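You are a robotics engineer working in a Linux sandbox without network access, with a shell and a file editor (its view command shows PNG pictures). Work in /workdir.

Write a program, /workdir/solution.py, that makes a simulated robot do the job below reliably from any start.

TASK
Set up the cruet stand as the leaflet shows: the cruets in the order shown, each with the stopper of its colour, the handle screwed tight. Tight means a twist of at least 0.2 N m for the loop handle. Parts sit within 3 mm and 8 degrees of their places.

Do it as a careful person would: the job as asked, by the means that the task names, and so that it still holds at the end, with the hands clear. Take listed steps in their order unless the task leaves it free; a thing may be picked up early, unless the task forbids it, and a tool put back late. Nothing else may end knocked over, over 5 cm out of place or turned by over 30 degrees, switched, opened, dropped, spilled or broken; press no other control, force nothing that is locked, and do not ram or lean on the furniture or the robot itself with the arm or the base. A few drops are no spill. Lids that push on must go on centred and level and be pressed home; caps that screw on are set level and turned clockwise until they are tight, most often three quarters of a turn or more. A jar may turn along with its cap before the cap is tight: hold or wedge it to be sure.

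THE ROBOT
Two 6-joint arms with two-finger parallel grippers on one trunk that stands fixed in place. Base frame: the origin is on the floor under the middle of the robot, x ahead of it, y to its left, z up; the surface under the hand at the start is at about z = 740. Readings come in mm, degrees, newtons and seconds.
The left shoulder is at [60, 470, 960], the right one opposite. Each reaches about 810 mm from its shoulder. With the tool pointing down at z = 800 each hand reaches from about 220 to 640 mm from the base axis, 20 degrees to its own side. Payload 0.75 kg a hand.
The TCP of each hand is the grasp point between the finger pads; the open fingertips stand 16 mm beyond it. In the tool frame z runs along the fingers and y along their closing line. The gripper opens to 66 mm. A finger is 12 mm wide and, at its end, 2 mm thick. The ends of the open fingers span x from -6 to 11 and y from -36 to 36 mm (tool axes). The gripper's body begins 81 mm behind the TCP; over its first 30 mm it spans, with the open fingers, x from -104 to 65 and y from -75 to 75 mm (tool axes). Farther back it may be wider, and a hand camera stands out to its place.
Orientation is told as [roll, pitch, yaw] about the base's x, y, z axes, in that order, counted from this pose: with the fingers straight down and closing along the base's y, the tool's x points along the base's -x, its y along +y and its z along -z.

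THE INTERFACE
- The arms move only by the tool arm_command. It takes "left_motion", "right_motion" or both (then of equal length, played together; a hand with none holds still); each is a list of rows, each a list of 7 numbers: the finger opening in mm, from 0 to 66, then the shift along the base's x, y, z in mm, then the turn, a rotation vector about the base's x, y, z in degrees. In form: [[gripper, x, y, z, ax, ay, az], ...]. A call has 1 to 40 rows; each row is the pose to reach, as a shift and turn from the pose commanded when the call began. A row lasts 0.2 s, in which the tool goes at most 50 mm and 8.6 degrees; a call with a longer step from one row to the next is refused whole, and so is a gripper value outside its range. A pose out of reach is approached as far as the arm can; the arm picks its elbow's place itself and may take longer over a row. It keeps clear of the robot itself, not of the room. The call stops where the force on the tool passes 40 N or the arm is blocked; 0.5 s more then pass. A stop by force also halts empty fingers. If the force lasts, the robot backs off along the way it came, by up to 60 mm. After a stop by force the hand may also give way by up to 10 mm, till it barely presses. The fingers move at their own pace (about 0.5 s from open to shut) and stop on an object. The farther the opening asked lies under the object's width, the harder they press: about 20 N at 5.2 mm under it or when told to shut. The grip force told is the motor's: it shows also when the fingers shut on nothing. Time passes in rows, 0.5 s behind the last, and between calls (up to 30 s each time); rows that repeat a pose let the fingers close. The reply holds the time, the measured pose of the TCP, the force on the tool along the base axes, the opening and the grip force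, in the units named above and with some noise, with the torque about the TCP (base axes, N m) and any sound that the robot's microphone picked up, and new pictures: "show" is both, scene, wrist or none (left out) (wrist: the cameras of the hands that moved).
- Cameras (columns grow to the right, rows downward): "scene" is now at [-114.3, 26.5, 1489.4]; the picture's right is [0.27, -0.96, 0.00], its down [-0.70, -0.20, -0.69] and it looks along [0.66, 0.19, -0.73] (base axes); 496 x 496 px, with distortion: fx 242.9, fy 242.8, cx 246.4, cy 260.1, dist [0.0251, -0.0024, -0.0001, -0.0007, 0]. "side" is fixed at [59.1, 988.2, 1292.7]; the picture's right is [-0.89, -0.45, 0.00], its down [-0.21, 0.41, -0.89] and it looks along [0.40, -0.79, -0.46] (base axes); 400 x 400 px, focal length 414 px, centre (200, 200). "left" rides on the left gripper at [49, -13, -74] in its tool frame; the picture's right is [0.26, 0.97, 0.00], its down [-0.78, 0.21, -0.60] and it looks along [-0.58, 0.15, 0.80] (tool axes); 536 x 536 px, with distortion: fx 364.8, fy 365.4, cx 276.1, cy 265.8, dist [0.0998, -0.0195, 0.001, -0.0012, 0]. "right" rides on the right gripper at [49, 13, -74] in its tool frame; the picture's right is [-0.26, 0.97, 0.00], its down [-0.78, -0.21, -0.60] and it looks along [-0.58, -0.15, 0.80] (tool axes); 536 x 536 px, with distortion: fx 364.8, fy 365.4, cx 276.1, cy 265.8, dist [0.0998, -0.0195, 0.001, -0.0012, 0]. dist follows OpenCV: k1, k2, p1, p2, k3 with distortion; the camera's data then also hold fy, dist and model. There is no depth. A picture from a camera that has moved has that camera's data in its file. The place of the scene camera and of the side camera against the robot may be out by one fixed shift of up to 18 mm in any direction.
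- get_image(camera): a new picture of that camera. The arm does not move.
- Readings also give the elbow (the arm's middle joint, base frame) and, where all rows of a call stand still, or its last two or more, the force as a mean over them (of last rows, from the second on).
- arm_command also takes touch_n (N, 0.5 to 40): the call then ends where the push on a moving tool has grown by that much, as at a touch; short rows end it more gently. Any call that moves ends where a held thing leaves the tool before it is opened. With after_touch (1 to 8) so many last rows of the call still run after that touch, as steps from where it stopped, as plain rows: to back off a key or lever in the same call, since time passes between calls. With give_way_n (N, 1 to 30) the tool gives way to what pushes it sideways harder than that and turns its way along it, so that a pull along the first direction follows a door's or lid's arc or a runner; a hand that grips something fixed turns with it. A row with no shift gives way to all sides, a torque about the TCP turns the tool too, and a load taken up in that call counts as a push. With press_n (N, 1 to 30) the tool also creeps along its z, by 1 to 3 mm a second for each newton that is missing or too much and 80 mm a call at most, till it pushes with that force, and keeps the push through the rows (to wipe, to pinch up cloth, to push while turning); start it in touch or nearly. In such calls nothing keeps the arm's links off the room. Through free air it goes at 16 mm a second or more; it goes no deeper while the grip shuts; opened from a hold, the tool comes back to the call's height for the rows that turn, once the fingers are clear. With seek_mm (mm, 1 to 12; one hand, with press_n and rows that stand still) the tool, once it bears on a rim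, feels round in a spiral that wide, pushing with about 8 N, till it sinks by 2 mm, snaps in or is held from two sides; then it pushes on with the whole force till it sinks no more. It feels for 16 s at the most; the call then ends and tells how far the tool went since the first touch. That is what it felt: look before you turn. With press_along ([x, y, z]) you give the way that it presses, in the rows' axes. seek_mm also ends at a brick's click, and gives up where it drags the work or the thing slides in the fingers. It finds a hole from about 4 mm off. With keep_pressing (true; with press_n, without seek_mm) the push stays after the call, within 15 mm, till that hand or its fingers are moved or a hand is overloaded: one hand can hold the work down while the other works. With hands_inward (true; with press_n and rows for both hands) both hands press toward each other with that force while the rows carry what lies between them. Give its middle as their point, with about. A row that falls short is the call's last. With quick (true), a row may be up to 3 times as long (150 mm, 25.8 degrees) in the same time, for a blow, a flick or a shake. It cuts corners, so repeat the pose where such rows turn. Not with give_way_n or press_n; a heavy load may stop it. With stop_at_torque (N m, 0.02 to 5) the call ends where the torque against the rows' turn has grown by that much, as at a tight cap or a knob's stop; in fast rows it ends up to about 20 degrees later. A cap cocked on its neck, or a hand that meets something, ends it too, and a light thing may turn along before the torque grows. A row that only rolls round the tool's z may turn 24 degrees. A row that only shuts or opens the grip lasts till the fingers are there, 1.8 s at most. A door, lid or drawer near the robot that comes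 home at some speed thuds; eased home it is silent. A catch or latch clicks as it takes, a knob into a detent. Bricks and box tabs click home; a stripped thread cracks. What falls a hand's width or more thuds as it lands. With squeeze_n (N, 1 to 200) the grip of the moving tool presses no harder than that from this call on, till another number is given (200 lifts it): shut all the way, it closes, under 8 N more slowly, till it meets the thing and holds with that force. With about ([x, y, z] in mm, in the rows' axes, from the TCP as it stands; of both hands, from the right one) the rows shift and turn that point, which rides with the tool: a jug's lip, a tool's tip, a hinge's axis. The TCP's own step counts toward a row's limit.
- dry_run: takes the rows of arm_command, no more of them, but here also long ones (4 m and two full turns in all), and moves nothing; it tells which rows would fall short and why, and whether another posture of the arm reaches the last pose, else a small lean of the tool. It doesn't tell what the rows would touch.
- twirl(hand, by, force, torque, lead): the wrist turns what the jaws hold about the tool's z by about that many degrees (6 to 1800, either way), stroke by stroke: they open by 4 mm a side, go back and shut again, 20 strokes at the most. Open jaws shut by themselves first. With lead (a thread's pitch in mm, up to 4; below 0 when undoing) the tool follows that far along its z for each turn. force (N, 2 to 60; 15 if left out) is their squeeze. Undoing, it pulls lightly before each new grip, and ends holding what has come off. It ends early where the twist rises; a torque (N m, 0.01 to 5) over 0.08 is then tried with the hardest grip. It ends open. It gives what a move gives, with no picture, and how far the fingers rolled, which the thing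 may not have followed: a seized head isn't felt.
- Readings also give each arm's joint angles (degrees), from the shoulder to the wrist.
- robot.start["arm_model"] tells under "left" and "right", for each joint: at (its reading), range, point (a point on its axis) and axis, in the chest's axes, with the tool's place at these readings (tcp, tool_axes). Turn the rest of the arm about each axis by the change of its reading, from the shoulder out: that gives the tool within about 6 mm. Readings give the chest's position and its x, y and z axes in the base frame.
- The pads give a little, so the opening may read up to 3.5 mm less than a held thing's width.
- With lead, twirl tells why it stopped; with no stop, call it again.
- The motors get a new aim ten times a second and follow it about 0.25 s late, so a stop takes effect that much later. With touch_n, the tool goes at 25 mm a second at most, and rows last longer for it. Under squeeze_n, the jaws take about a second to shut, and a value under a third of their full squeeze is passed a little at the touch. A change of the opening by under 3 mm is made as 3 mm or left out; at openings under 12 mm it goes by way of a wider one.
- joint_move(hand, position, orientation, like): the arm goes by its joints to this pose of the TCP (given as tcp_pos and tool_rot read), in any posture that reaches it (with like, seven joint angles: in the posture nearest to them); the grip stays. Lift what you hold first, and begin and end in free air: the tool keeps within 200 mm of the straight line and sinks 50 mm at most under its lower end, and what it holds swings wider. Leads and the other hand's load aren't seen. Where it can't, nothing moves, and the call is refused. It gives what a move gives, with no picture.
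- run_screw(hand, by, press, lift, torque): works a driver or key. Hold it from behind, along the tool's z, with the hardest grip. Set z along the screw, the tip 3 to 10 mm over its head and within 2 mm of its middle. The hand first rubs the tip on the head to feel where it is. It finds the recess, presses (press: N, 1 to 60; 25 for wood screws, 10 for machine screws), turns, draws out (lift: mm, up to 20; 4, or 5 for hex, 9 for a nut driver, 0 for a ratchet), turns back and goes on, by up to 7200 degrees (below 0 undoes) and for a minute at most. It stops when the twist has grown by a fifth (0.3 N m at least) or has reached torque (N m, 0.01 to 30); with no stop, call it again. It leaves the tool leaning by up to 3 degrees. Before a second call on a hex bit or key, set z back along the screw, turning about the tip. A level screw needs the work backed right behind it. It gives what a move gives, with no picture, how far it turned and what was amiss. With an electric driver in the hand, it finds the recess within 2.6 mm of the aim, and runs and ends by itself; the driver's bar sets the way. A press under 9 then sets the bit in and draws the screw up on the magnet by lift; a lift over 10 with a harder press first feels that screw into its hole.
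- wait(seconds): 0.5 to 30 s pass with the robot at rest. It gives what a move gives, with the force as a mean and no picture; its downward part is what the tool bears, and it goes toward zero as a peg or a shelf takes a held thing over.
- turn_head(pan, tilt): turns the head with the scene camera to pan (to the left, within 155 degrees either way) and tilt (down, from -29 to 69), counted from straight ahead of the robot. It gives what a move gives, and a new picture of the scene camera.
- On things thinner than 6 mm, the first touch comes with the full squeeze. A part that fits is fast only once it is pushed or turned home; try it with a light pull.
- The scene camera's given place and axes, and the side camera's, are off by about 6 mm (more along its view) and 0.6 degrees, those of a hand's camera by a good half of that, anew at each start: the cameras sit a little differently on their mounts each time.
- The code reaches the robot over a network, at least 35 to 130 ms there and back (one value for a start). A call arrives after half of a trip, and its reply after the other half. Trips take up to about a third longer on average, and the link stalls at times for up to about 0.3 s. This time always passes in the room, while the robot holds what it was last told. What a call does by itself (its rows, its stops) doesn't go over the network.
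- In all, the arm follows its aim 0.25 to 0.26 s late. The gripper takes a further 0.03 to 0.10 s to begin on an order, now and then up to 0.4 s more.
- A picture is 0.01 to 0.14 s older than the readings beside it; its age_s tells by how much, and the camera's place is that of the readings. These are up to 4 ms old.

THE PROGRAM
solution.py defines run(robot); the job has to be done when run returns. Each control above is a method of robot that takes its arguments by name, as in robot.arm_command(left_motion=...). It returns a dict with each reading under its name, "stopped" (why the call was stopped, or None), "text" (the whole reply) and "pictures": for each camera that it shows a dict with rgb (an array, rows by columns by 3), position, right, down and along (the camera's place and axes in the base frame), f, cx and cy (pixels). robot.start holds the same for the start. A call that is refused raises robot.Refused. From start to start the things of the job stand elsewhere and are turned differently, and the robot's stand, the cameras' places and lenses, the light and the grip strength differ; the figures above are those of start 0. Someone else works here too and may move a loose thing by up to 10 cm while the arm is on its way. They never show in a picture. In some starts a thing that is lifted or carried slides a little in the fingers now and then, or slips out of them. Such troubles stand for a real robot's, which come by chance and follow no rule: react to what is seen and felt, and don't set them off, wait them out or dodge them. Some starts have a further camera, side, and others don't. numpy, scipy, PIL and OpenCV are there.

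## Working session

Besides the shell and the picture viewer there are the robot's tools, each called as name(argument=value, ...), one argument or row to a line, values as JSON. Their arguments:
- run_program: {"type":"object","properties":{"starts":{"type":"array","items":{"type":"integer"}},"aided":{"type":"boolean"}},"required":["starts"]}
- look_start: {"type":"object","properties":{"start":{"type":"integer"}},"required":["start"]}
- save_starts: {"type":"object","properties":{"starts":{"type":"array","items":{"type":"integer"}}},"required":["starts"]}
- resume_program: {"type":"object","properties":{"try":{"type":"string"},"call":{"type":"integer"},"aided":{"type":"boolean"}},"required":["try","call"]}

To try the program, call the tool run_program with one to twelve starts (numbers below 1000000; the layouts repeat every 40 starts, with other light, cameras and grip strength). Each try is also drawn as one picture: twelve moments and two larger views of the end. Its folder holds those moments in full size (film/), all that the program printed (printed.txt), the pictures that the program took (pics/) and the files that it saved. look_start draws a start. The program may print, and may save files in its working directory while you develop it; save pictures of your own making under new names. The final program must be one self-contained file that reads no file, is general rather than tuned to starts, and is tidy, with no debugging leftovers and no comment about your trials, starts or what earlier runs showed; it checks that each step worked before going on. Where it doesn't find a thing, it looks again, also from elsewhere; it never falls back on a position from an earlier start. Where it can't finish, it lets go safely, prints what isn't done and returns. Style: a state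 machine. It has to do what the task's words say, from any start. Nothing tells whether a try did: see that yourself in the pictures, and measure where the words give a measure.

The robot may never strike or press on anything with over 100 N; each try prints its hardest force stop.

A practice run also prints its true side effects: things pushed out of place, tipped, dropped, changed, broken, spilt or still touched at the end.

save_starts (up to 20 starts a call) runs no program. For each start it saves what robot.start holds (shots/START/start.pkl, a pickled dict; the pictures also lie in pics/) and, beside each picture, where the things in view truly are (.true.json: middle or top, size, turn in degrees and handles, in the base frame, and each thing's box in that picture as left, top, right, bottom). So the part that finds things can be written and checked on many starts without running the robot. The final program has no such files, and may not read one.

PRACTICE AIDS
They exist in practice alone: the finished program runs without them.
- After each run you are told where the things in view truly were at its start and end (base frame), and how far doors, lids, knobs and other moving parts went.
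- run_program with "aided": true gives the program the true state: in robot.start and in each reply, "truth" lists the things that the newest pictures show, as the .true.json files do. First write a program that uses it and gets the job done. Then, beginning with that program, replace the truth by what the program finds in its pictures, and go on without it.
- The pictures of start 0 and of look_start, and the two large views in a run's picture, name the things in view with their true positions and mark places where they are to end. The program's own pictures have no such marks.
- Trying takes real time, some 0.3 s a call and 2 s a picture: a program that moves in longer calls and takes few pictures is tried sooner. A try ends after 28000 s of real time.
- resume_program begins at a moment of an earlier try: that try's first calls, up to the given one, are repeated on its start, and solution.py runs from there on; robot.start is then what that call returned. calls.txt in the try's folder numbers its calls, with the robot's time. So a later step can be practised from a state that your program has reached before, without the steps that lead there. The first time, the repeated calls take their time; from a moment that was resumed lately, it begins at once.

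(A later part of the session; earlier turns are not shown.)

View /workdir/v/a.jpg

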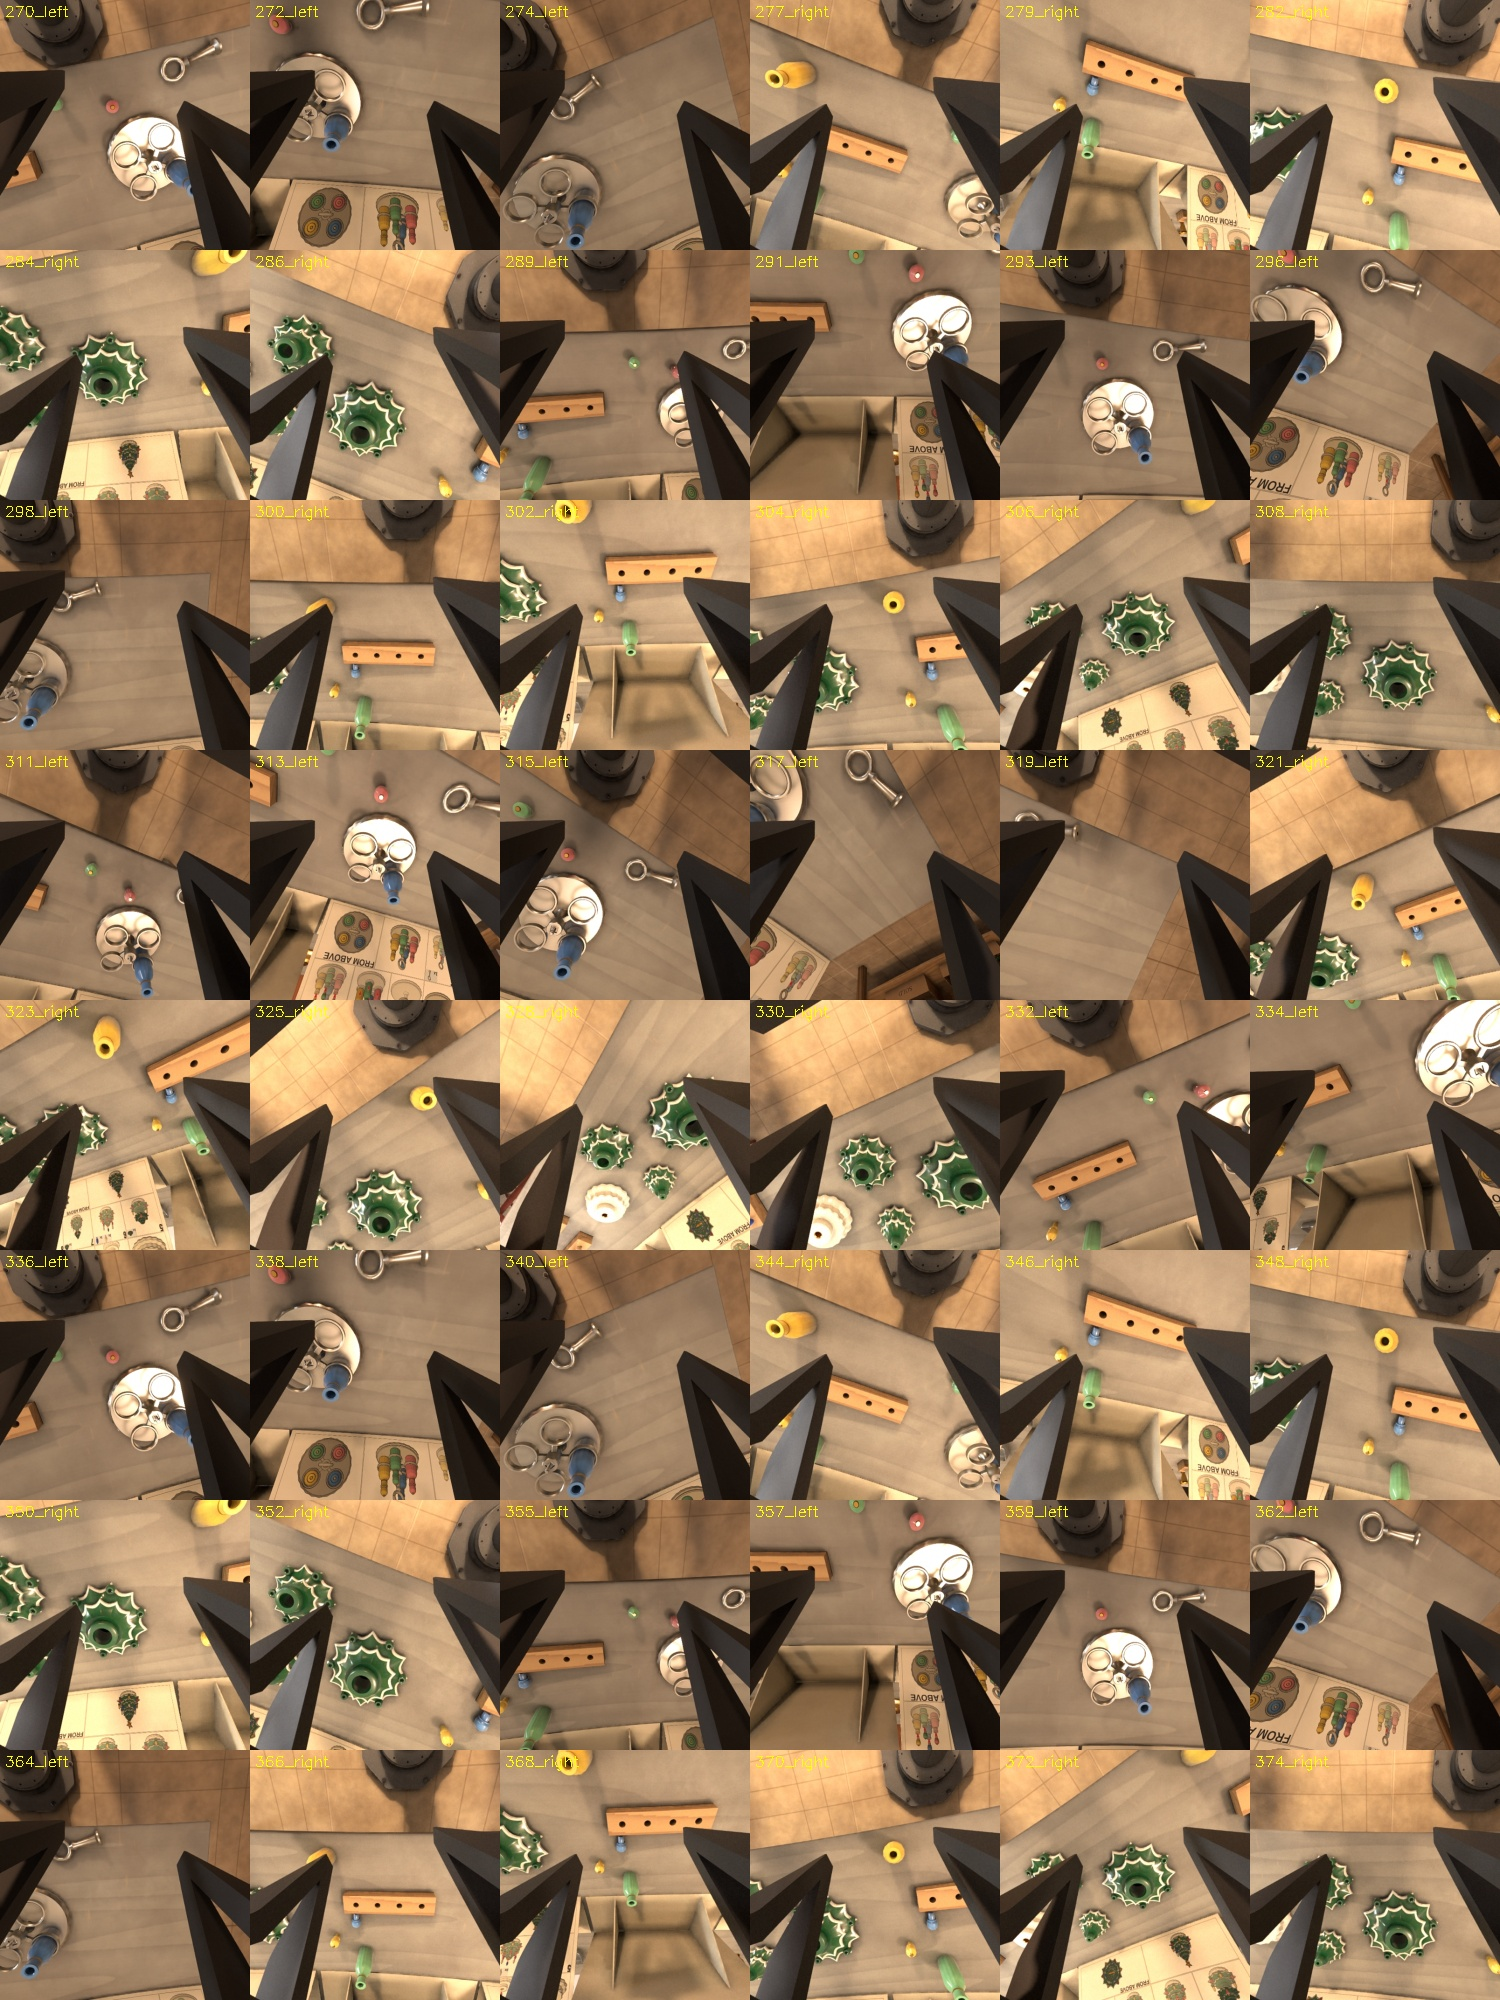

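```bash
cd /workdir; cat src/j_job.py
```

```text
# ---------------------------------------------------------------- the job, a state machine

STEPS = ("frame", "cruet", "stopper", "handle")
ENTRY = {"frame": STUD_TOP - FRAME_SEAT, "cruet": FRAME_SEAT + RING_HEIGHT - DISC_TOP, "stopper": PEG_LENGTH,
         "handle": STUD_TOP - HANDLE_SEAT}  # how far over its seat a part first meets the stand
THREAD = 3.6  # how far over its seat the handle rests on the thread
ENTERED = {"frame": POST_TOP - FRAME_SEAT, "cruet": 20, "stopper": 7,
           "handle": THREAD + 3}  # from so far over its seat a part finds its own way
LOOKOUTS = [(330, 70, -15, -15), (420, 130, -15, 5), (390, 200, -5, -25), (430, 320, 15, -10), (380, 400, -15, -25)]
LEAFLET_LOOKOUTS = [(400, y, 0, 5) for y in (220, 290, 150, 80, 360)]
TIGHT, STROKE_END = 0.35, 100.0
MOST_TRIES, MOST_SETBACKS, MOST_SURVEYS, MOST_MOVES = 3, 25, 12, 90


class Job:
    """Each state is a method that returns the next state."""

    def __init__(self, robot):
        self.arms = [Arm(robot, "left"), Arm(robot, "right")]
        self.stand, self.frame, self.handle, self.block = map(Thing, ("stand", "frame", "handle", "block"))
        self.cruets = {colour: Thing("cruet", colour) for colour in TINTS}
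        self.stoppers = {colour: Thing("stopper", colour) for colour in TINTS}
        self.scene = Scene(self.arms, [*self.cruets.values(), self.stand, self.frame, self.block,
                                       *self.stoppers.values(), self.handle])
        self.arm, self.move, self.shots = self.arms[0], None, []
        self.first_ring, self.unchecked = 45.0, [self.handle, *self.stoppers.values()]
        self.tight, self.turned, self.frictions = False, 0.0, [0.1]
        self.setbacks = self.surveys = self.moves = 0

    def run(self):
        state = self.survey
        while state:
            try:
                state = state()
            except Exception as setback:  # whatever went wrong, the hands have to come clear
                print("Setback:", setback)
                self.blame()
                self.setbacks += 1
                state = self.recover if self.setbacks < MOST_SETBACKS + 6 else self.finish

    # ------------------------------------------------------------ helpers

    def seat(self, thing, base=None):
        """Where a part belongs, going by the parts under it, or on a stand at base."""
        stand = base or self.stand.pose
        floor = stand.p[2]
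        if thing.kind in ("frame", "handle"):
            height = FRAME_SEAT if thing is self.frame else HANDLE_SEAT
            return Pose([*stand([0, 0, POST_TOP + 8])[:2], floor + height], upright(stand).R)
        frame = self.frame.pose if self.frame.seated else stand
        first = np.argmax([frame.R @ ring @ direction(self.first_ring) for ring in RINGS])
        place = frame(RINGS[(first + self.scene.order.index(thing.colour)) % 4])
        if thing.kind == "cruet":
            return Pose([*place[:2], floor + DISC_TOP])
        cruet = self.cruets[thing.colour]
        mouth = cruet.pose([0, 0, CRUET_HEIGHT]) if cruet.seated else [*place[:2], floor + DISC_TOP + CRUET_HEIGHT]
        return Pose(mouth - PEG_LENGTH * UP)

    def sits(self, thing, pose, above=6, beside=5):
        """Whether a part at this pose is upright and no farther from its seat than that."""
        miss = pose.p - self.seat(thing).p
        return norm(miss[:2]) < beside and miss[2] < above and angle_between(pose.axis, UP) < 8

    def blame(self):
        """The present hold has not worked, so others are liked better from now on."""
        if self.move:
            move, thing = self.move, self.move.thing
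            thing.failed_holds[move.arm, move.grasp] += 1
            move.false_stops += [move.stop.p] if move.stop else []
            if thing.failed_holds.total() % MOST_TRIES == 0:
                self.forget(thing)

    def forget(self, thing):
        """A loose thing may not be where it seemed to be, so the next survey has to find it anew."""
        if thing not in self.scene.assembly():
            thing.pose = None

    def look(self):
        """Takes a picture with the working hand and learns from it."""
        shot = self.arm.take_picture()
        self.check_hold()
        self.scene.observe(shot)
        return shot

    def look_at_seat(self):
        before = self.stand.pose.p
        shot = self.look()
        if not self.stand.pose or norm(self.stand.pose.p - before) > 20:
            raise Setback("the stand is not where it was")
        return shot

    def use(self, arm):
        """Parks the other arm, out to its own side."""
        for other in self.arms:
            park = Pose([370, -440 * other.chain.sign, 1020], tool_axes(0))
            if other is not arm and norm(other.pose.p - park.p) > 70:
                other.opening = 66.0
                self.travel(other, park)
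        self.arm = arm or self.arm

    def travel(self, arm, tool):
        """Swings to a tool pose, rising and drawing back on the way as far as needed."""
        start, goal = arm.angles, arm.chain.inverse(tool)
        if goal is None:
            raise Setback("a pose is out of reach")
        if self.scene.clutter is None:
            return arm.run(arm.arc(goal))
        terrain, points = Terrain(self.scene), hand_points(66)
        if arm.held:
            points = np.r_[points, arm.held.grip(np.concatenate(arm.held.shape.pieces))[::3]]
        best, least = None, np.inf
        for rise, back in itertools.product((0, 25, 50, 80, 120), (0, 30, 70)):
            path = arm.arc(goal, np.array([-back, 0, rise]))
            if path and (rise + back) / 60 < least:
                cost = (rise + back) / 60 + max(terrain.crowding(arm.chain.forward(q)(points), 1e3) for q in path[1:-1])
                best, least = (path, cost) if cost < least else (best, least)
        if least > 1e3:
            raise Setback("there is no free way for the %s arm" % arm.side)
        arm.run(best)

    def rise(self, height):
        """Straight up to this height of the hand, or as near as the arm reaches."""
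        for z in np.arange(height, self.arm.pose.p[2] + 5, -10):
            tool = Pose([*self.arm.pose.p[:2], z], self.arm.pose.R)
            if self.arm.chain.inverse(tool.raised(8)) is not None:
                return self.arm.go(tool, 15)

    def press_down(self, path, arrived):
        """Down along a path until the tool has arrived or bears on something; friction may feign a touch."""
        for touch in (9, 12):
            before = self.arm.pose.p[2]
            stopped = self.arm.follow(path(), touch_n=touch)
            self.check_hold()
            if not stopped or arrived() or before - self.arm.pose.p[2] < 1:
                break

    def check_hold(self):
        if self.arm.held and self.arm.width < self.move.grasp.width / 3:
            raise Setback("the %s slipped out of the fingers" % self.arm.held.name)

    def let_go(self, pose, opening):
        arm, thing = self.arm, self.arm.held
        arm.set_opening(opening)
        arm.held = None
        self.scene.rest(thing, pose, 2, 5)
        self.scene.loosen([thing], 0, 0, 1.5 * thing.seated)

    def release(self, poses, opening):
        """Lets the held thing go, and sees from above at which of these poses it has come to rest."""
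        arm, thing, height = self.arm, self.arm.held, self.arm.pose.p[2]
        grounded = arm.pose(hand_points(opening))[:, 2].min() < TABLE + 3  # fingertips on the table wedge as they open
        arm.relax()
        self.let_go(poses[0], arm.width + 8 if grounded else opening)
        if grounded:
            arm.go(arm.pose.raised(6), 3)
            arm.set_opening(opening)
        self.rise(height + 45)
        arm.set_opening(66.0)
        shot = arm.take_picture()
        thing.pose = self.scene.likeliest(shot, thing, poses)
        self.scene.observe(shot)
        self.rise(height + LIFT)

    def waiting(self):
        """The parts that are not in place yet, in the order of the leaflet's steps."""
        return [thing for kind in STEPS for thing in self.scene.parts if thing.kind == kind and not thing.seated]

    def look_out(self, arm, lookouts):
        """Pictures from high over the table, from somewhat other places in each survey."""
        shift, turn = [((20, -10, -30), -20), ((0, 0, 0), 0), ((-20, 40, -20), 25)][self.surveys % 3]
        self.use(arm)
        arm.opening, mirror = 66.0, -arm.chain.sign
        for x, y, yaw, tilt in lookouts:
            self.travel(arm, Pose(np.add([x, y, 1000], shift) * [1, mirror, 1], tool_axes((yaw + turn) * mirror, tilt)))
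            yield arm.take_picture()

    def viewpoints(self, over, count):
        """Tool poses over the stand, the easiest first, each turned well away from those before it."""
        terrain = Terrain(self.scene, [self.stand])
        costs = {spin: terrain.tool_cost(self.arm, spun(self.stand.pose, spin) @ over, 66) for spin in ANY_SPIN}
        while count and self.stand.pose and min(costs.values()) < np.inf:
            count, spin = count - 1, min(costs, key=costs.get)
            costs = {other: cost + 3 * (abs(wrap(other - spin)) < 50) for other, cost in costs.items()}
            yield spun(self.stand.pose, spin) @ over

    # ------------------------------------------------------------ states

    def survey(self):
        """Looks over the table with both hands, from other places each time, for all that is missing."""
        scene, shots = self.scene, []
        if self.surveys == MOST_SURVEYS:
            return self.finish
        self.surveys += 1
        for arm in self.arms:
            shots += self.look_out(arm, LOOKOUTS)
            if arm not in scene.table_colour:
                colours = [table_colour(shot, scene.blockers(shot)) for shot in shots if shot.arm is arm]
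                scene.table_colour[arm] = np.median(colours, axis=0)
        for shot in shots:
            scene.observe(shot)
        for thing in scene.things:
            if thing is self.block and not (scene.order or scene.read_leaflet(shots)):
                if not any(scene.read_leaflet([shot]) for shot in self.look_out(self.arms[0], LEAFLET_LOOKOUTS)):
                    return self.survey
            if not (thing.pose or scene.find(thing, shots)) and self.surveys % 3 == 0:
                thing.false_places.clear()  # it may have been overlooked where it was missed
        self.shots += shots
        if not all(thing.pose for thing in scene.parts):
            return self.survey
        scene.map_table(self.shots)
        self.shots, scene.lost = [], False
        return self.choose

    def choose(self):
        """Picks the next thing to do: the first of the leaflet's steps that isn't done."""
        scene, self.move = self.scene, None
        self.moves += 1
        if self.moves > MOST_MOVES or self.setbacks > MOST_SETBACKS:
            return self.finish
        if scene.lost or not all(thing.pose for thing in scene.parts):
            return self.survey
        if self.tight and not self.waiting():
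            return self.inspect
        if self.frame.seated:
            self.first_ring = heading(self.seat(self.cruets[scene.order[0]]).p - self.frame.pose.p)
        worker = min(self.arms, key=lambda arm: norm(arm.chain.shoulder - self.frame.middle))
        for scene.margin in (4.0, 0.0):
            if not self.frame.seated and screwing_cost(worker, self.stand.pose.p, Terrain(scene, scene.parts)) > 2.5:
                self.move = self.make_way(worker)
            elif not self.frame.seated and self.stand.shape is SHAPES["stand"]:
                self.use(worker)
                return self.study_post
            else:
                self.move = (self.frame.seated and self.clear_ahead()) or self.next_move()
            if self.move:
                return self.approach
        print("No way to go on was found; looking again.")
        return self.survey

    def next_move(self):
        """A move for one of the parts that are due, the nearest to the stand first."""
        waiting = self.waiting()
        if not waiting:
            return plan_turn(self.handle, Terrain(self.scene, [self.handle]), self.arms)
        due = [thing for thing in waiting if thing.kind == waiting[0].kind]
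        due.sort(key=lambda thing: norm(thing.middle - self.stand.middle))
        moves = (plan_move(thing, self.seat(thing), Terrain(self.scene, [thing]), self.arms) for thing in due)
        return next(filter(None, moves), None) or self.free_up(due[0])

    def put_aside(self, thing, bodies, base=None):
        """The move of a thing to a stop that is clear of these (shape, pose) pairs."""
        now, later = Terrain(self.scene, [thing]), Terrain(self.scene, [thing], bodies)
        return plan_move(thing, self.seat(thing, base), now, self.arms, later)

    def free_up(self, thing):
        """The move of a loose neighbour that keeps the hands from a thing."""
        for other in sorted(self.waiting(), key=lambda other: norm(other.middle - thing.middle))[1:4]:
            if plan_move(thing, self.seat(thing), Terrain(self.scene, [thing, other]), self.arms):
                move = self.put_aside(other, [(self.stand.shape, Pose([*thing.middle[:2], TABLE]))])
                if move:
                    return move
        return None

    def make_way(self, worker):
        """The slide of the stand into good reach, or first the move of a thing that lies in its way."""
        for _, way, blocking in slide_ways(self.stand, self.scene, worker)[:10]:
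            move = plan_slide(self.stand, way, Terrain(self.scene, [self.stand] + blocking), self.arms)
            if move and blocking:
                move = self.put_aside(blocking[0], [(self.stand.shape, Pose(point)) for point in way], move.destination)
            if move:
                return move
        return None

    def clear_ahead(self):
        """The move of a thing that would be hard to get at once the cruets and stoppers are on the stand."""
        scene, waiting = self.scene, self.waiting()
        for thing in [thing for thing in self.unchecked if thing in waiting and thing.kind != waiting[0].kind]:
            others = [other for other in waiting if other.colour and other is not thing]
            placed = [(other.shape, self.seat(other)) for other in others]
            later = plan_move(thing, self.seat(thing), Terrain(scene, [thing] + others, placed), self.arms)
            now = None if later and later.cost < 14 else self.put_aside(thing, placed)
            if later or now:
                self.unchecked.remove(thing)
                move = now if now and (not later or now.cost < later.cost - 2) else None
            else:
                move = self.free_up(thing)
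            if move:
                return move
        return None

    def study_post(self):
        """Looks at the square post from several sides until two views agree on how it is turned."""
        stand, arm, yaws, place = self.stand, self.arm, [], self.stand.middle
        arm.opening = 66.0
        for tool in self.viewpoints(GRASPS["stand"][0].pose.raised(50), 4):
            self.travel(arm, tool.raised(60))
            self.look()
            if not stand.pose or norm(stand.middle - place) > 20:
                return self.choose
            arm.go(tool)
            shot = self.look()
            self.rise(tool.p[2] + 60)
            if not stand.pose:
                return self.choose
            yaw = self.scene.post_yaw(shot, stand)
            agreeing = [other for other, _ in yaws if abs(wrap(other - yaw, 90)) < 7]
            yaws.append((yaw, shot))
            if agreeing:
                self.scene.give_post(stand, yaw + wrap(agreeing[0] - yaw, 90) / 2)
                for _, shot in yaws:
                    self.scene.enter(shot)
                    self.scene.follow(shot, stand)
                return self.choose
        raise Setback("the post could not be made out")

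    def approach(self):
        """Brings the open fingers round the thing, looking on the way down whether it is still there."""
        move, thing, arm = self.move, self.move.thing, self.move.arm
        self.use(arm)
        planned, arm.opening = move.tool(), 66.0

        def still_there(for_sure=False):
            shot = self.look()
            if thing.pose and thing not in self.scene.assembly():
                self.scene.check_stance(shot, thing)
                if for_sure and not shot.verdicts.get(thing):
                    self.scene.seek(shot, thing)
            if for_sure and not shot.verdicts.get(thing):
                return False
            return thing.pose and norm(move.tool().p - planned.p) < 20 and move.tool().angle_to(planned) < 20

        def blocked():
            return Terrain(self.scene, [thing]).strikes(move.tool()(hand_points(move.grasp.opening)))

        self.travel(arm, planned.raised(LIFT))
        if not still_there():
            return self.choose
        arm.go(move.tool().raised(40))
        if not still_there(for_sure=True) or blocked():
            return self.withdraw
        planned, arm.opening = move.tool(), move.grasp.opening
        arm.go(planned.raised(28), 6)
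        arm.settle(planned.raised(26), within=1.2, height_within=6)
        stopped = arm.follow(arm.line(planned, 4), touch_n=16)
        if stopped and arm.pose.p[2] > planned.p[2] + 5:
            raise Setback("the fingers met something over the %s" % thing.name)
        arm.settle(planned, within=2, height_within=3)
        if not still_there() or norm(move.tool().p - planned.p) > 7:
            return self.withdraw
        arm.settle(move.tool(), within=1.2, height_within=1.8)
        return self.grip if norm(move.tool().p - arm.pose.p) < 3.5 else self.withdraw

    def withdraw(self):
        """Draws the open hand back from a hold that did not line up."""
        self.blame()
        self.rise(TABLE + 190)
        return self.choose

    def grip(self):
        """Shuts the fingers, checks their width, and lifts the thing to see how it sits in them."""
        arm, thing, grasp = self.arm, self.move.thing, self.move.grasp
        held = spun(thing.pose, self.move.spin)
        arm.set_opening(0)
        if not grasp.fits(arm.width):
            width = arm.width
            arm.set_opening(grasp.opening)
            if width < grasp.width / 2:
                self.forget(thing)
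            raise Setback("the fingers closed to %.1f mm on the %s" % (width, thing.name))
        grip = arm.pose.inverse() @ held
        pads = grip([0, 0, grasp.height])
        thing.grip = grip.turned(swing(grip.axis, grip.axis * [1, not grasp.aligns, 1]), pads).shifted([0, -pads[1], 0])
        arm.held, thing.pose, self.move.origin = thing, None, arm.pose
        if thing is self.stand or thing.seated:
            return self.slide if thing is self.stand else self.screw
        height = arm.pose.p[2]
        self.rise(height + 40)
        self.look()
        self.rise(height + LIFT)
        return self.carry

    def slide(self):
        """Slides the stand over the table. It trails behind the command, so the hand goes on until it is there."""
        arm, stand, goal = self.arm, self.stand, self.move.destination.p
        aim = arm.pose.raised(3)
        for _ in range(4):
            miss = (goal - (arm.pose @ stand.grip).p) * [1, 1, 0]
            if norm(miss) < 6:
                break
            start, aim = aim, aim.shifted(miss)
            count = int(norm(miss) / 5) + 2
            arm.run([arm.solve(start.toward(aim, k / count)) for k in range(1, count + 1)])
        arm.relax()
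        self.look()
        pose = arm.pose @ stand.grip
        stand.shape = SHAPES["stand"]
        self.release([Pose([*pose.p[:2], TABLE])], self.move.grasp.opening)
        return self.choose

    def carry(self):
        """Takes the held thing over its seat or its stop, or to another stop if the hand can't get there."""
        arm, thing, move = self.arm, self.arm.held, self.move
        self.check_hold()
        terrain = Terrain(self.scene)
        ready = self.stand.pose and (self.frame.seated or self.stand.shape is not SHAPES["stand"])
        if ready and not (move.destination or move.stop) and move.tries < MOST_TRIES and self.setbacks <= MOST_SETBACKS:
            cost, move.spin = terrain.best_spin(arm, thing.grip.inverse(), move.grasp.opening,
                                                self.seat(thing), self.seat_spins(thing))
            if cost < np.inf:
                self.travel(arm, self.tool_over(LIFT))
                return self.insert
        self.scene.lost |= move.tries >= MOST_TRIES and not move.destination
        move.stop = plan_stop(move, terrain)
        self.travel(arm, move.stop.raised(LIFT))
        return self.set_down

    def seat_spins(self, thing):
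        """The handle goes on with the wrist wound back for a stroke."""
        if thing is not self.handle:
            return seat_spins(thing.kind)
        ahead = heading(self.stand.pose.p - self.arm.chain.shoulder) - heading(self.stand.pose.R[:, 0])
        return [ahead - turn for turn in (0, 20)]

    def tool_over(self, height):
        """The tool pose that has the held thing so high over its seat."""
        thing = self.arm.held
        return spun(self.seat(thing), self.move.spin).raised(height) @ thing.grip.inverse()

    def height_left(self):
        thing = self.arm.held
        return (self.arm.pose @ thing.grip).p[2] - self.seat(thing).p[2]

    def set_down(self):
        """Lowers the held thing at its stop until it, or a fingertip, is on the table."""
        arm, thing, move = self.arm, self.arm.held, self.move
        move.tries += 1
        axis = thing.grip.axis
        arm.go(move.stop.raised(40))
        self.look()
        if move.tries < 2 * MOST_TRIES and angle_between(axis, thing.grip.axis) > 4 and not move.grasp.skew:
            self.rise(move.stop.p[2] + LIFT)
            return self.carry
        points = np.r_[thing.grip(np.concatenate(thing.shape.pieces)), hand_points(arm.width)]

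        def clearance(tool):
            return tool(points)[:, 2].min() - TABLE

        tool = move.stop.raised(-clearance(move.stop))
        arm.go(tool.raised(10), 8)
        arm.settle(tool.raised(8), within=3, height_within=4, leeway=4)
        self.press_down(lambda: arm.line(tool.raised(-4), 2.5), lambda: clearance(arm.pose) < 1.5)
        if len(move.false_stops) < 2 and clearance(arm.pose) > 6:
            raise Setback("the %s met something over the table" % thing.name)
        terrain = Terrain(self.scene)
        opening = next((wide for wide in (66, 54) if not terrain.strikes(arm.pose(hand_points(wide + 8)))), 0)
        self.release([at_rest(thing.kind, arm.pose @ thing.grip)], max(opening, move.grasp.opening))
        return self.choose

    def insert(self):
        """Lines the held part up with its seat by sight and lowers it until it is home."""
        arm, thing = self.arm, self.arm.held
        entry, depth = ENTRY[thing.kind], THREAD * (thing is self.handle)
        self.move.tries += 1
        confirmed = bool(thing.colour)  # a held cruet or stopper may hide the whole stand
        for height in (entry + 35, entry + 10):
            arm.go(self.tool_over(height), 15)
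            shot = self.look_at_seat()
            confirmed |= shot.shows_stand
        if not (confirmed and shot.verdicts[thing]):
            self.move.tries = MOST_TRIES
            raise Setback("the %s and its seat can't be made out" % thing.name)
        arm.settle(self.tool_over(entry + 8), thing.grip.p, within=1.2, height_within=4, leeway=4)
        arm.settle(self.tool_over(entry + 3), thing.grip.p, height_within=2, leeway=2.5)
        self.press_down(lambda: arm.sinking(thing.grip.p, self.height_left() - entry + 8),
                        lambda: self.height_left() < entry - 3)
        on_rim = self.height_left() > entry - 3 and self.sits(thing, arm.pose @ thing.grip, entry + 2, 4.5)
        if on_rim and thing is self.handle:
            arm.feel_for_hole()
        if self.height_left() < entry - 2:
            self.press_down(lambda: arm.line(self.tool_over(depth - 6), 2.5), lambda: self.height_left() < depth + 2.5)
        self.scene.loosen(self.scene.assembly(), 1, 1)
        self.look_at_seat()
        pose = arm.pose @ thing.grip
        if self.height_left() < -4.5:
            self.move.tries = MOST_TRIES
            raise Setback("the %s met no seat" % thing.name)
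        if not self.sits(thing, pose, ENTERED[thing.kind], 9):
            raise Setback("the %s did not go home" % thing.name)
        thing.seated = True
        if thing is self.handle:
            self.turned = 0.0
            return self.screw
        home = upright(Pose(self.seat(thing).p, pose.R))
        self.release([home, pose] if self.height_left() > 6 else [home], self.move.grasp.opening)
        thing.seated = not self.stand.pose or self.sits(thing, thing.pose)
        return self.choose

    def turn_handle(self, angle, step, **options):
        before = self.arm.wound
        stopped = self.arm.follow(self.arm.roll(angle, step), **options)
        self.turned += self.arm.wound - before
        self.check_hold()
        return stopped

    def twist(self):
        """The torque against the clockwise turn, less what the wrist's friction makes of it."""
        return -self.arm.moment @ self.arm.pose.axis - np.median(self.frictions)

    def screw(self):
        """One clockwise stroke of the wrist with the handle, to its end or until the twist grows."""
        arm = self.arm
        pressing = {"press_n": 6} if self.turned > 360 * (THREAD + 1.5) else {}
        stopped = self.turn_handle(max(STROKE_END - arm.wound, 5), 5, stop_at_torque=TIGHT - 0.1, **pressing)
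        if stopped or self.twist() > TIGHT / 2:
            return self.tighten
        self.frictions.append(-arm.moment @ arm.pose.axis)
        return self.regrip if self.turned < 360 * 3 * THREAD else self.finish

    def regrip(self):
        """Lets the handle go, winds the wrist back by a half turn and takes the loop again."""
        arm, handle, move = self.arm, self.handle, self.move
        pose = Pose(self.seat(handle).raised(max(THREAD - self.turned / 360, 0)).p, (arm.pose @ handle.grip).R)
        self.let_go(upright(pose), 62)
        arm.run(arm.roll(-180, 8))
        self.scene.loosen(self.scene.assembly(), 1.5, 2)
        self.look()
        move.spin = min((0, 180), key=lambda spin: arm.pose.angle_to(spun(handle.pose, spin) @ move.grasp.pose))
        arm.settle(move.tool(), within=1.0, height_within=2.5)
        return self.grip

    def tighten(self):
        """Turns on by small steps until the wrist feels a twist well over what the task asks."""
        arm, handle = self.arm, self.handle
        while self.twist() < TIGHT:
            if arm.wound > STROKE_END + 35:
                return self.regrip
            before = self.turned
            if self.turn_handle(4, 2) or self.turned < before + 0.5:
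                raise Setback("the wrist does not turn")
        twist = self.twist()
        arm.relax()
        self.scene.loosen(self.scene.assembly(), 2, 4)
        self.look()
        pose = arm.pose @ handle.grip
        if self.turned < 360 * (THREAD - 2) and not self.sits(handle, pose, 2):
            self.turn_handle(-min(self.turned + 30, arm.wound + 150), 5)
            raise Setback("the handle jams on the thread")
        self.tight = True
        print("The handle took a twist of %.2f N m." % twist)
        self.release([upright(Pose(self.seat(handle).p, pose.R))], self.move.grasp.opening)
        return self.choose

    def inspect(self):
        """Looks the finished stand over from two sides."""
        verdicts = []
        for tool in self.viewpoints(Pose([0, 0, 205], tool_axes(0)), 2):
            self.travel(self.arm, tool)
            verdicts.append(self.look().verdicts)
        for thing in (*self.cruets.values(), *self.stoppers.values()):
            seen = [verdict.get(thing) for verdict in verdicts]
            thing.seated = self.sits(thing, thing.pose)
            if seen == [False, False]:
                thing.pose, thing.seated = None, False
        return self.choose if self.waiting() else self.finish

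    def recover(self):
        """After a setback: up and away, and on with the held thing or with a fresh look."""
        arm, thing = self.arm, self.arm.held
        arm.relax()
        arm.set_opening(arm.opening)
        if thing and (thing is self.stand or thing.seated):
            self.let_go(upright(arm.pose @ thing.grip), self.move.grasp.opening)
        elif thing and arm.width < self.move.grasp.width / 3:
            arm.held = None
        self.rise(max(TABLE + 190, min(arm.pose.p[2] + 70, 990)))
        self.scene.loosen(self.scene.assembly(), 2, 2)
        if not arm.held:
            arm.set_opening(66.0)
        if self.scene.clutter is None:
            return self.survey
        self.look()
        return self.carry if arm.held else self.choose

    def finish(self):
        """Lets go of whatever is still held where it finds a rest, takes the hands away and tells how things stand."""
        undone = ["the %s is not in its place" % thing.name for thing in self.waiting()]
        undone += ["the handle is not tight"] * (not self.tight)
        print("Not done: " + "; ".join(undone) if undone else "The cruet stand is set up.")
        with contextlib.suppress(Setback):
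            if self.arm.held:
                self.arm.follow(self.arm.line(Pose([*self.arm.pose.p[:2], TABLE + 20], self.arm.pose.R), 4), touch_n=10)
                self.arm.set_opening(62)
                self.arm.held = None
            self.rise(TABLE + 210)
            self.use(None)


def run(robot):
    Job(robot).run()
```

```bash
cd /workdir; cat src/i_plan.py
```

```text
# ---------------------------------------------------------------- planning grasps and ways

LIFT = 105.0
BODY_FRONT, BODY_TOP = 172.0, 890.0
STOP_COST, SKEW_COST, FAILURE_COST = 6.0, 4.0, 2.5


def lattice(first, second, first_z, second_z):
    """Points on the faces of a block between two rectangles (x0, x1, y0, y1) at two heights."""
    points = []
    for share in np.linspace(0, 1, int(abs(first_z - second_z) / 9) + 2):
        x0, x1, y0, y1 = np.array(first) + share * (np.array(second) - first)
        xs, ys = np.linspace(x0, x1, int((x1 - x0) / 9) + 2), np.linspace(y0, y1, int((y1 - y0) / 9) + 2)
        points += [(x, y, first_z + share * (second_z - first_z)) for x in xs for y in ys
                   if share == 0 or x in (x0, x1) or y in (y0, y1)]
    return np.array(points)


@functools.cache
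def hand_points(opening):
    """The outside of the hand in the tool's frame."""
    wedge = lattice((-1, 9, 0, 2), (-24, 24, 5, 27), 16, -45)
    finger = np.r_[wedge, lattice((-24, 24, 5, 40), (-24, 24, 5, 40), -45, -81)] + [0, opening / 2, 0]
    rail = lattice((-27, 27, -78, 78), (-27, 27, -78, 78), -78, -111)
    camera = lattice((24, 66, -35, 35), (24, 78, -35, 35), -69, -120)
    housing = lattice((-113, -24, -30, 30), (-113, -24, -30, 30), -99, -135)
    wrist = lattice((-45, 45, -45, 45), (-45, 45, -45, 45), -170, -245)[::5]
    return np.r_[finger, finger * [1, -1, 1], rail, camera, housing, wrist]


class Grasp:
    """A way to hold a part: the pads close on its axis at a height, the fingers pitched away from that axis.

    In the part's frame, pose is the tool's before the fingers close, and hold is the tool's after that."""

    def __init__(self, height, depth, width, opening, pitch, seats=True, across=False):
        self.height, self.width, self.opening, self.pitch = height, width, opening, pitch
        self.skew, self.aligns = 0, True
        self.seating_cost = abs(pitch - 10) / 25 if seats else np.inf
        R = tool_axes(90 * across, pitch)
        self.pose = self.hold = Pose(UP * height - R @ [0 if across else 3.4, 0, depth], R)

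    def askew(self, kind, skew):
        """Turns the grasp about the vertical for a lying part. All but a stopper swing into line in the grip."""
        self.skew, self.aligns, self.seating_cost = skew, kind != "stopper", np.inf
        vertical = rot_axis(1, -LYING[kind][0] * np.sign(self.pitch)) @ UP
        self.pose = self.pose.turned(rot(skew * vertical), UP * self.height)
        self.hold = self.hold if self.aligns else self.pose
        return self

    def at(self, pose):
        """The tool pose for a thing at this pose, a little higher where the fingertips would be in the table."""
        tool, points = pose @ self.pose, hand_points(self.opening)
        return tool.raised(np.clip(TABLE + 0.1 - tool(points[points[:, 2] > 10])[:, 2].min(), 0, 4))

    def fits(self, width):
        """Whether the shut fingers read as they should on the part."""
        return width > self.width / 2 and abs(width - self.width) < (15 if self.skew else 3)


GRASPS = {
    "stand": [Grasp(30 + pitch / 20, 8, 20.6, 44, pitch) for pitch in (0, 20, 35, 48)],
    "frame": [Grasp(13 + pitch / 10, 7, 23.2, 38, pitch, seats=pitch < 30) for pitch in (0, 15, 25, 40)],
    "cruet": [Grasp(78.5, 12.5, 19.7, 42, pitch) for pitch in (8, 20, 30, 40, 48, -20, -48)]
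    + [Grasp(40, 8, 37, 60, pitch, seats=False) for pitch in (90, -90, 120, -120)]
    + [Grasp(78.5, 11, 19.7, 34, pitch, seats=False) for pitch in (90, -90)]
    + [Grasp(35, 8, 37, 66, pitch).askew("cruet", skew) for pitch in (50, -50, 130, -130) for skew in (25, -25)],
    "stopper": [Grasp(26, 10, 19.2, 40, pitch) for pitch in (15, 28, 38, 46, -20, -36, 60, -60, 76, -76)]
    + [Grasp(26, 11, 19.2, 32, pitch, seats=False) for pitch in (90, -90, 110, -110, 125)]
    + [Grasp(9, 13, 10.6, 26, pitch, seats=False) for pitch in (90, -90, 115)]
    + [Grasp(26, 10, 28, opening, pitch).askew("stopper", side * skew) for pitch in (32, -32, 120, -120)
       for skew, opening in ((30, 44), (60, 62)) for side in (1, -1)]
    + [Grasp(21, 10, 35, 60, pitch).askew("stopper", skew) for pitch in (76, 55, -55, 32, -32) for skew in (90, -90)],
    "handle": [Grasp(LOOP_CENTRE, 8, 5.2, 30, 0, across=True)]
    + [Grasp(42, 10, 11.5, 36, pitch, seats=False) for pitch in (96, -96, 72, -72, 120, -120, -138)]
    + [Grasp(42, 10, 11.5, 62, pitch, seats=False) for pitch in (52, -51, 60)]
    + [Grasp(30, 10.5, 13, 66, pitch).askew("handle", skew) for pitch in (52, -51, 140, -140) for skew in (25, -25)]
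    + [Grasp(26, 10.5, 13, 66, pitch).askew("handle", skew) for pitch in (130, -130, 140) for skew in (42, -42)]}
ANY_SPIN = range(0, 360, 15)


def spun(pose, spin):
    """A resting pose, set level unless it plainly leans, and turned about the thing's own axis."""
    lean = angle_between(pose.axis, UP)
    if is_lying(pose):
        pose = Pose(pose.p, rot_axis(2, heading(pose.axis)) @ rot_axis(1, lean))
    return (upright(pose) if lean < 6 else pose) @ Pose(R=rot_axis(2, spin))


def spins(kind, pose):
    """The turns about its own axis that make no difference to how a resting thing can be grasped."""
    if is_lying(pose) or kind == "handle":
        return (0, 180)
    return (0, 90, 180, 270) if kind == "frame" else ANY_SPIN


def seat_spins(kind):
    return (0, 90, 180, 270) if kind == "frame" else ANY_SPIN


def posture_cost(q):
    """How awkward a posture is: near a limit, or with the wrist straight or wound up."""
    if q is None or (q < JOINT_LOW + [12, 5, 22, 12, 125, 12]).any() or (q > JOINT_HIGH - [12, 3, 7, 12, 8, 12]).any():
        return np.inf
    return max(45 - q[4], 0) / 25 + max(q[1] - 63, 0) / 2 + (q[3] / 110) ** 2 + (q[5] / 170) ** 4


def stretch_cost(q):
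    """The straighter the elbow, the less exactly the hand comes to rest."""
    return (0.13 / np.sin(np.radians(q[2] - 11.3) / 2) ** 2) ** 2


class Terrain:
    """How high everything stands that a hand has to keep clear of."""

    def __init__(self, scene, apart=(), more=()):
        bodies = [(thing.shape, thing.pose) for thing in scene.things if thing.pose and thing not in apart]
        self.heights = np.max([scene.clutter, scene.leaflets]
                              + [relief(*body) for body in bodies + list(more)], axis=0).astype(np.float32)
        self.tight, self.roomy = self.grown(scene.margin), self.grown(16)
        bare = scene.on_table & (self.heights == 0)
        for thing in scene.missing():  # it may stand anywhere near the place where it was missed
            bare &= np.linalg.norm((MAP - thing.false_places[-1])[..., :2], axis=2) > 100 + thing.shape.area ** 0.5
        self.free = ndimage.distance_transform_edt(np.pad(bare, 1))[1:-1, 1:-1] * CELL

    def grown(self, margin):
        """The heights with a margin above and around everything."""
        kernel = cv2.getStructuringElement(cv2.MORPH_ELLIPSE, (int(2 * margin / CELL) + 1,) * 2)
        heights = cv2.dilate(self.heights, kernel)
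        return TABLE + heights + margin * (heights > 0)

    def strikes(self, points):
        """Whether these points of a hand would be inside something."""
        heights = self.heights[cells(points)]
        return (points[:, 2] < TABLE + heights - 3)[heights > 0].sum() > 2

    def crowding(self, points, touch=np.inf):
        """Nothing with room to spare, and more the nearer the points come to something."""
        where = cells(points)
        if (points[:, 2] < self.tight[where]).any() or ((points[:, 0] < BODY_FRONT) & (points[:, 2] < BODY_TOP)).any():
            return touch
        return np.count_nonzero(points[:, 2] < self.roomy[where]) ** 0.5 / 4

    def tool_cost(self, arm, tool, opening):
        """The cost of coming straight down to a tool pose."""
        low = arm.chain.inverse(tool)
        cost = posture_cost(low)
        if cost < np.inf:
            cost += stretch_cost(low) + self.crowding(tool(hand_points(opening)))
        if cost < np.inf:
            high = arm.chain.inverse(tool.raised(LIFT))
            cost += posture_cost(high) / 2 if high is not None and abs(high - low).max() < 60 else np.inf
        return cost

    def best_spin(self, arm, grip, opening, pose, options):
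        """The least cost, and its spin, of having a thing at a pose with the tool at grip in the thing's frame."""
        return min((self.tool_cost(arm, spun(pose, spin) @ grip, opening), spin) for spin in options)

    def best_pick(self, arm, grasp, thing):
        """The least cost, and its spin, of taking a thing where it rests."""
        return min((self.tool_cost(arm, grasp.at(spun(thing.pose, spin)), grasp.opening), spin)
                   for spin in spins(thing.kind, thing.pose))

    def spots(self, radius, count=12):
        """Roomy places on the table, the nearest to its middle first."""
        worth = np.minimum(self.free - radius, 35) - np.linalg.norm(MAP[..., :2] - [420, 100], axis=2) / 12
        worth[self.free < radius + 10] = -np.inf
        spots = []
        while len(spots) < count and worth.max() > -np.inf:
            spots.append(MAP[np.unravel_index(worth.argmax(), worth.shape)])
            worth[np.linalg.norm(MAP - spots[-1], axis=2) < 70] = -np.inf
        return spots


class Move:
    """One pick and place. Without a destination, the thing goes to its seat."""

    def __init__(self, thing, arm, grasp, spin, destination, cost):
        self.thing, self.arm, self.grasp, self.spin = thing, arm, grasp, spin
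        self.destination, self.cost = destination, cost
        self.tries, self.origin, self.stop, self.false_stops = 0, None, None, []

    def tool(self):
        return self.grasp.at(spun(self.thing.pose, self.spin))


def waysides(kind, terrain):
    """Poses in which a thing may be put down on its way."""
    stances = {"frame": [(yaw, False) for yaw in (0, 30, 60)],
               "handle": [(yaw, False) for yaw in (0, 45, 90, 135)]}.get(kind, [(0, False)])
    stances += [(yaw, True) for yaw in range(0, 360, 40) if kind in LYING]
    radius = {"frame": 70, "handle": 45, "cruet": 35, "stopper": 20}[kind]
    return [resting(kind, spot, yaw, lying) for spot in terrain.spots(radius) for yaw, lying in stances]


def plan_move(thing, seat, terrain, arms, aside=None):
    """The first move on the cheapest way to the seat, which may lead over a few stops on the table.

    With aside, a terrain, the thing is only to be put out of the way, at a stop that is free there."""
    picks = {(arm, grasp): terrain.best_pick(arm, grasp, thing)
             for arm in arms for grasp in GRASPS[thing.kind] if is_lying(thing.pose) or not grasp.skew}
    holds = [(arm, grasp) for (arm, grasp), (cost, _) in picks.items() if cost < np.inf or not grasp.skew]
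    askew = np.array([bool(grasp.skew) for _, grasp in holds])

    def costs(pose, options):
        return np.array([(aside or terrain).best_spin(arm, grasp.hold, grasp.opening, pose, options)[0]
                         if is_lying(pose) or not grasp.skew else np.inf for arm, grasp in holds])

    first = np.array([picks[hold][0] + FAILURE_COST * thing.failed_holds[hold] for hold in holds]) + SKEW_COST * askew
    onward = 2 * costs(seat, seat_spins(thing.kind)) + [grasp.seating_cost for _, grasp in holds]
    destinations = [None] * len(holds)
    if first.min() < np.inf and (aside or (first + onward).min() > STOP_COST + 2):
        stops = waysides(thing.kind, aside or terrain)
        table = np.reshape([costs(stop, spins(thing.kind, stop)) for stop in stops], (-1, len(holds)))
        for leg in range(3 if stops else 0):
            by_stop = table + (table + onward)[:, ~askew].min(1, keepdims=True) + STOP_COST
            for k in np.flatnonzero((by_stop.min(0) < onward) | bool(aside and leg == 2)):
                onward[k], destinations[k] = by_stop[:, k].min(), stops[by_stop[:, k].argmin()]
    k = np.argmin(first + onward)
    if (first + onward)[k] < np.inf and not (aside and destinations[k] is None):
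        return Move(thing, *holds[k], picks[holds[k]][1], destinations[k], first[k] + onward[k])
    return None


def plan_stop(move, terrain):
    """The tool pose that rests a held thing on the table: at its planned stop, or at another, or where it was taken."""
    thing, grip, planned = move.thing, move.thing.grip.inverse(), move.destination
    options = [(grip, waysides(thing.kind, terrain))]
    if planned and terrain.free[cells(planned(thing.shape.middle))] > 20:
        options = [(grip, [planned]), (move.grasp.hold, [planned] * is_lying(planned))] + options
    for hold, stops in options:
        tools = [(spun(stop, spin) @ hold, 3 * is_lying(stop)) for stop in stops for spin in spins(thing.kind, stop)]
        costs = [terrain.tool_cost(move.arm, tool, move.grasp.opening) + extra
                 if all(norm(tool.p - place) > 50 for place in move.false_stops) else np.inf for tool, extra in tools]
        if min(costs, default=np.inf) < np.inf:
            return tools[np.argmin(costs)][0]
    return move.origin


def plan_turn(handle, terrain, arms):
    """The best hold on the loop of a handle that is on the stud."""
    grasp = GRASPS["handle"][0]
    holds = [(*terrain.best_pick(arm, grasp, handle), arm) for arm in arms]
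    cost, spin, arm = min(holds, key=lambda hold: hold[0])
    return Move(handle, arm, grasp, spin, None, cost) if cost < np.inf else None


STAND_RADIUS = 74.0


def screwing_cost(arm, place, terrain):
    """The cost of a half turn of the handle on a stand at this place."""
    grasp, ahead = GRASPS["handle"][0], heading(place - arm.chain.shoulder)
    tools = [Pose(place * [1, 1, 0] + UP * (TABLE + HANDLE_SEAT), rot_axis(2, ahead - turn)) @ grasp.pose
             for turn in (0, 45, 90, 135, 180)]
    return max(terrain.tool_cost(arm, tool, grasp.opening) for tool in tools)


def slide_ways(stand, scene, arm):
    """Straight ways for the stand to places where it can be worked on, the best first, with what lies in each."""
    fixed, start, ways = Terrain(scene, scene.parts), stand.pose.p, []
    others = [(thing, MAP[relief(thing.shape, thing.pose) > 0, :2])
              for thing in scene.parts if thing.pose and thing is not stand]
    for length, bearing in itertools.product(range(30, 241, 15), range(0, 360, 10)):
        way = start + np.linspace(0, length, 12)[:, None] * direction(bearing)
        room = fixed.free[cells(way)]
        if room.min() < min(room[0] - CELL, STAND_RADIUS + 10) or room[-1] < STAND_RADIUS + 10:
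            continue
        cost = 2 * screwing_cost(arm, way[-1], fixed) + length / 80
        if cost < np.inf:
            gaps = {thing: cdist(way[2:, :2], footprint).min() - STAND_RADIUS for thing, footprint in others}
            blocking = [thing for thing, gap in gaps.items() if gap < 10]
            near = min([gap for gap in gaps.values() if gap >= 10] + [room[2:].min() - STAND_RADIUS, 30])
            ways.append((cost + 6 * len(blocking) + (30 - near) / 10, way, blocking))
    return sorted(ways, key=lambda each: each[0])


def plan_slide(stand, way, terrain, arms):
    """The stand is too heavy to lift: the best hold for sliding it along a way."""
    def cost(arm, grasp, spin):
        tools = [Pose(point, spun(stand.pose, spin).R) @ grasp.pose for point in way[[0, 4, 8, -1]]]
        worst = max(terrain.tool_cost(arm, tool, grasp.opening) for tool in tools)
        return worst + grasp.pitch / 25 + FAILURE_COST * stand.failed_holds[arm, grasp]

    moves = [Move(stand, *hold, Pose(way[-1], stand.pose.R), cost(*hold))
             for hold in itertools.product(arms, GRASPS["stand"], ANY_SPIN)]
    return min((move for move in moves if move.cost < np.inf), key=lambda move: move.cost, default=None)
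```

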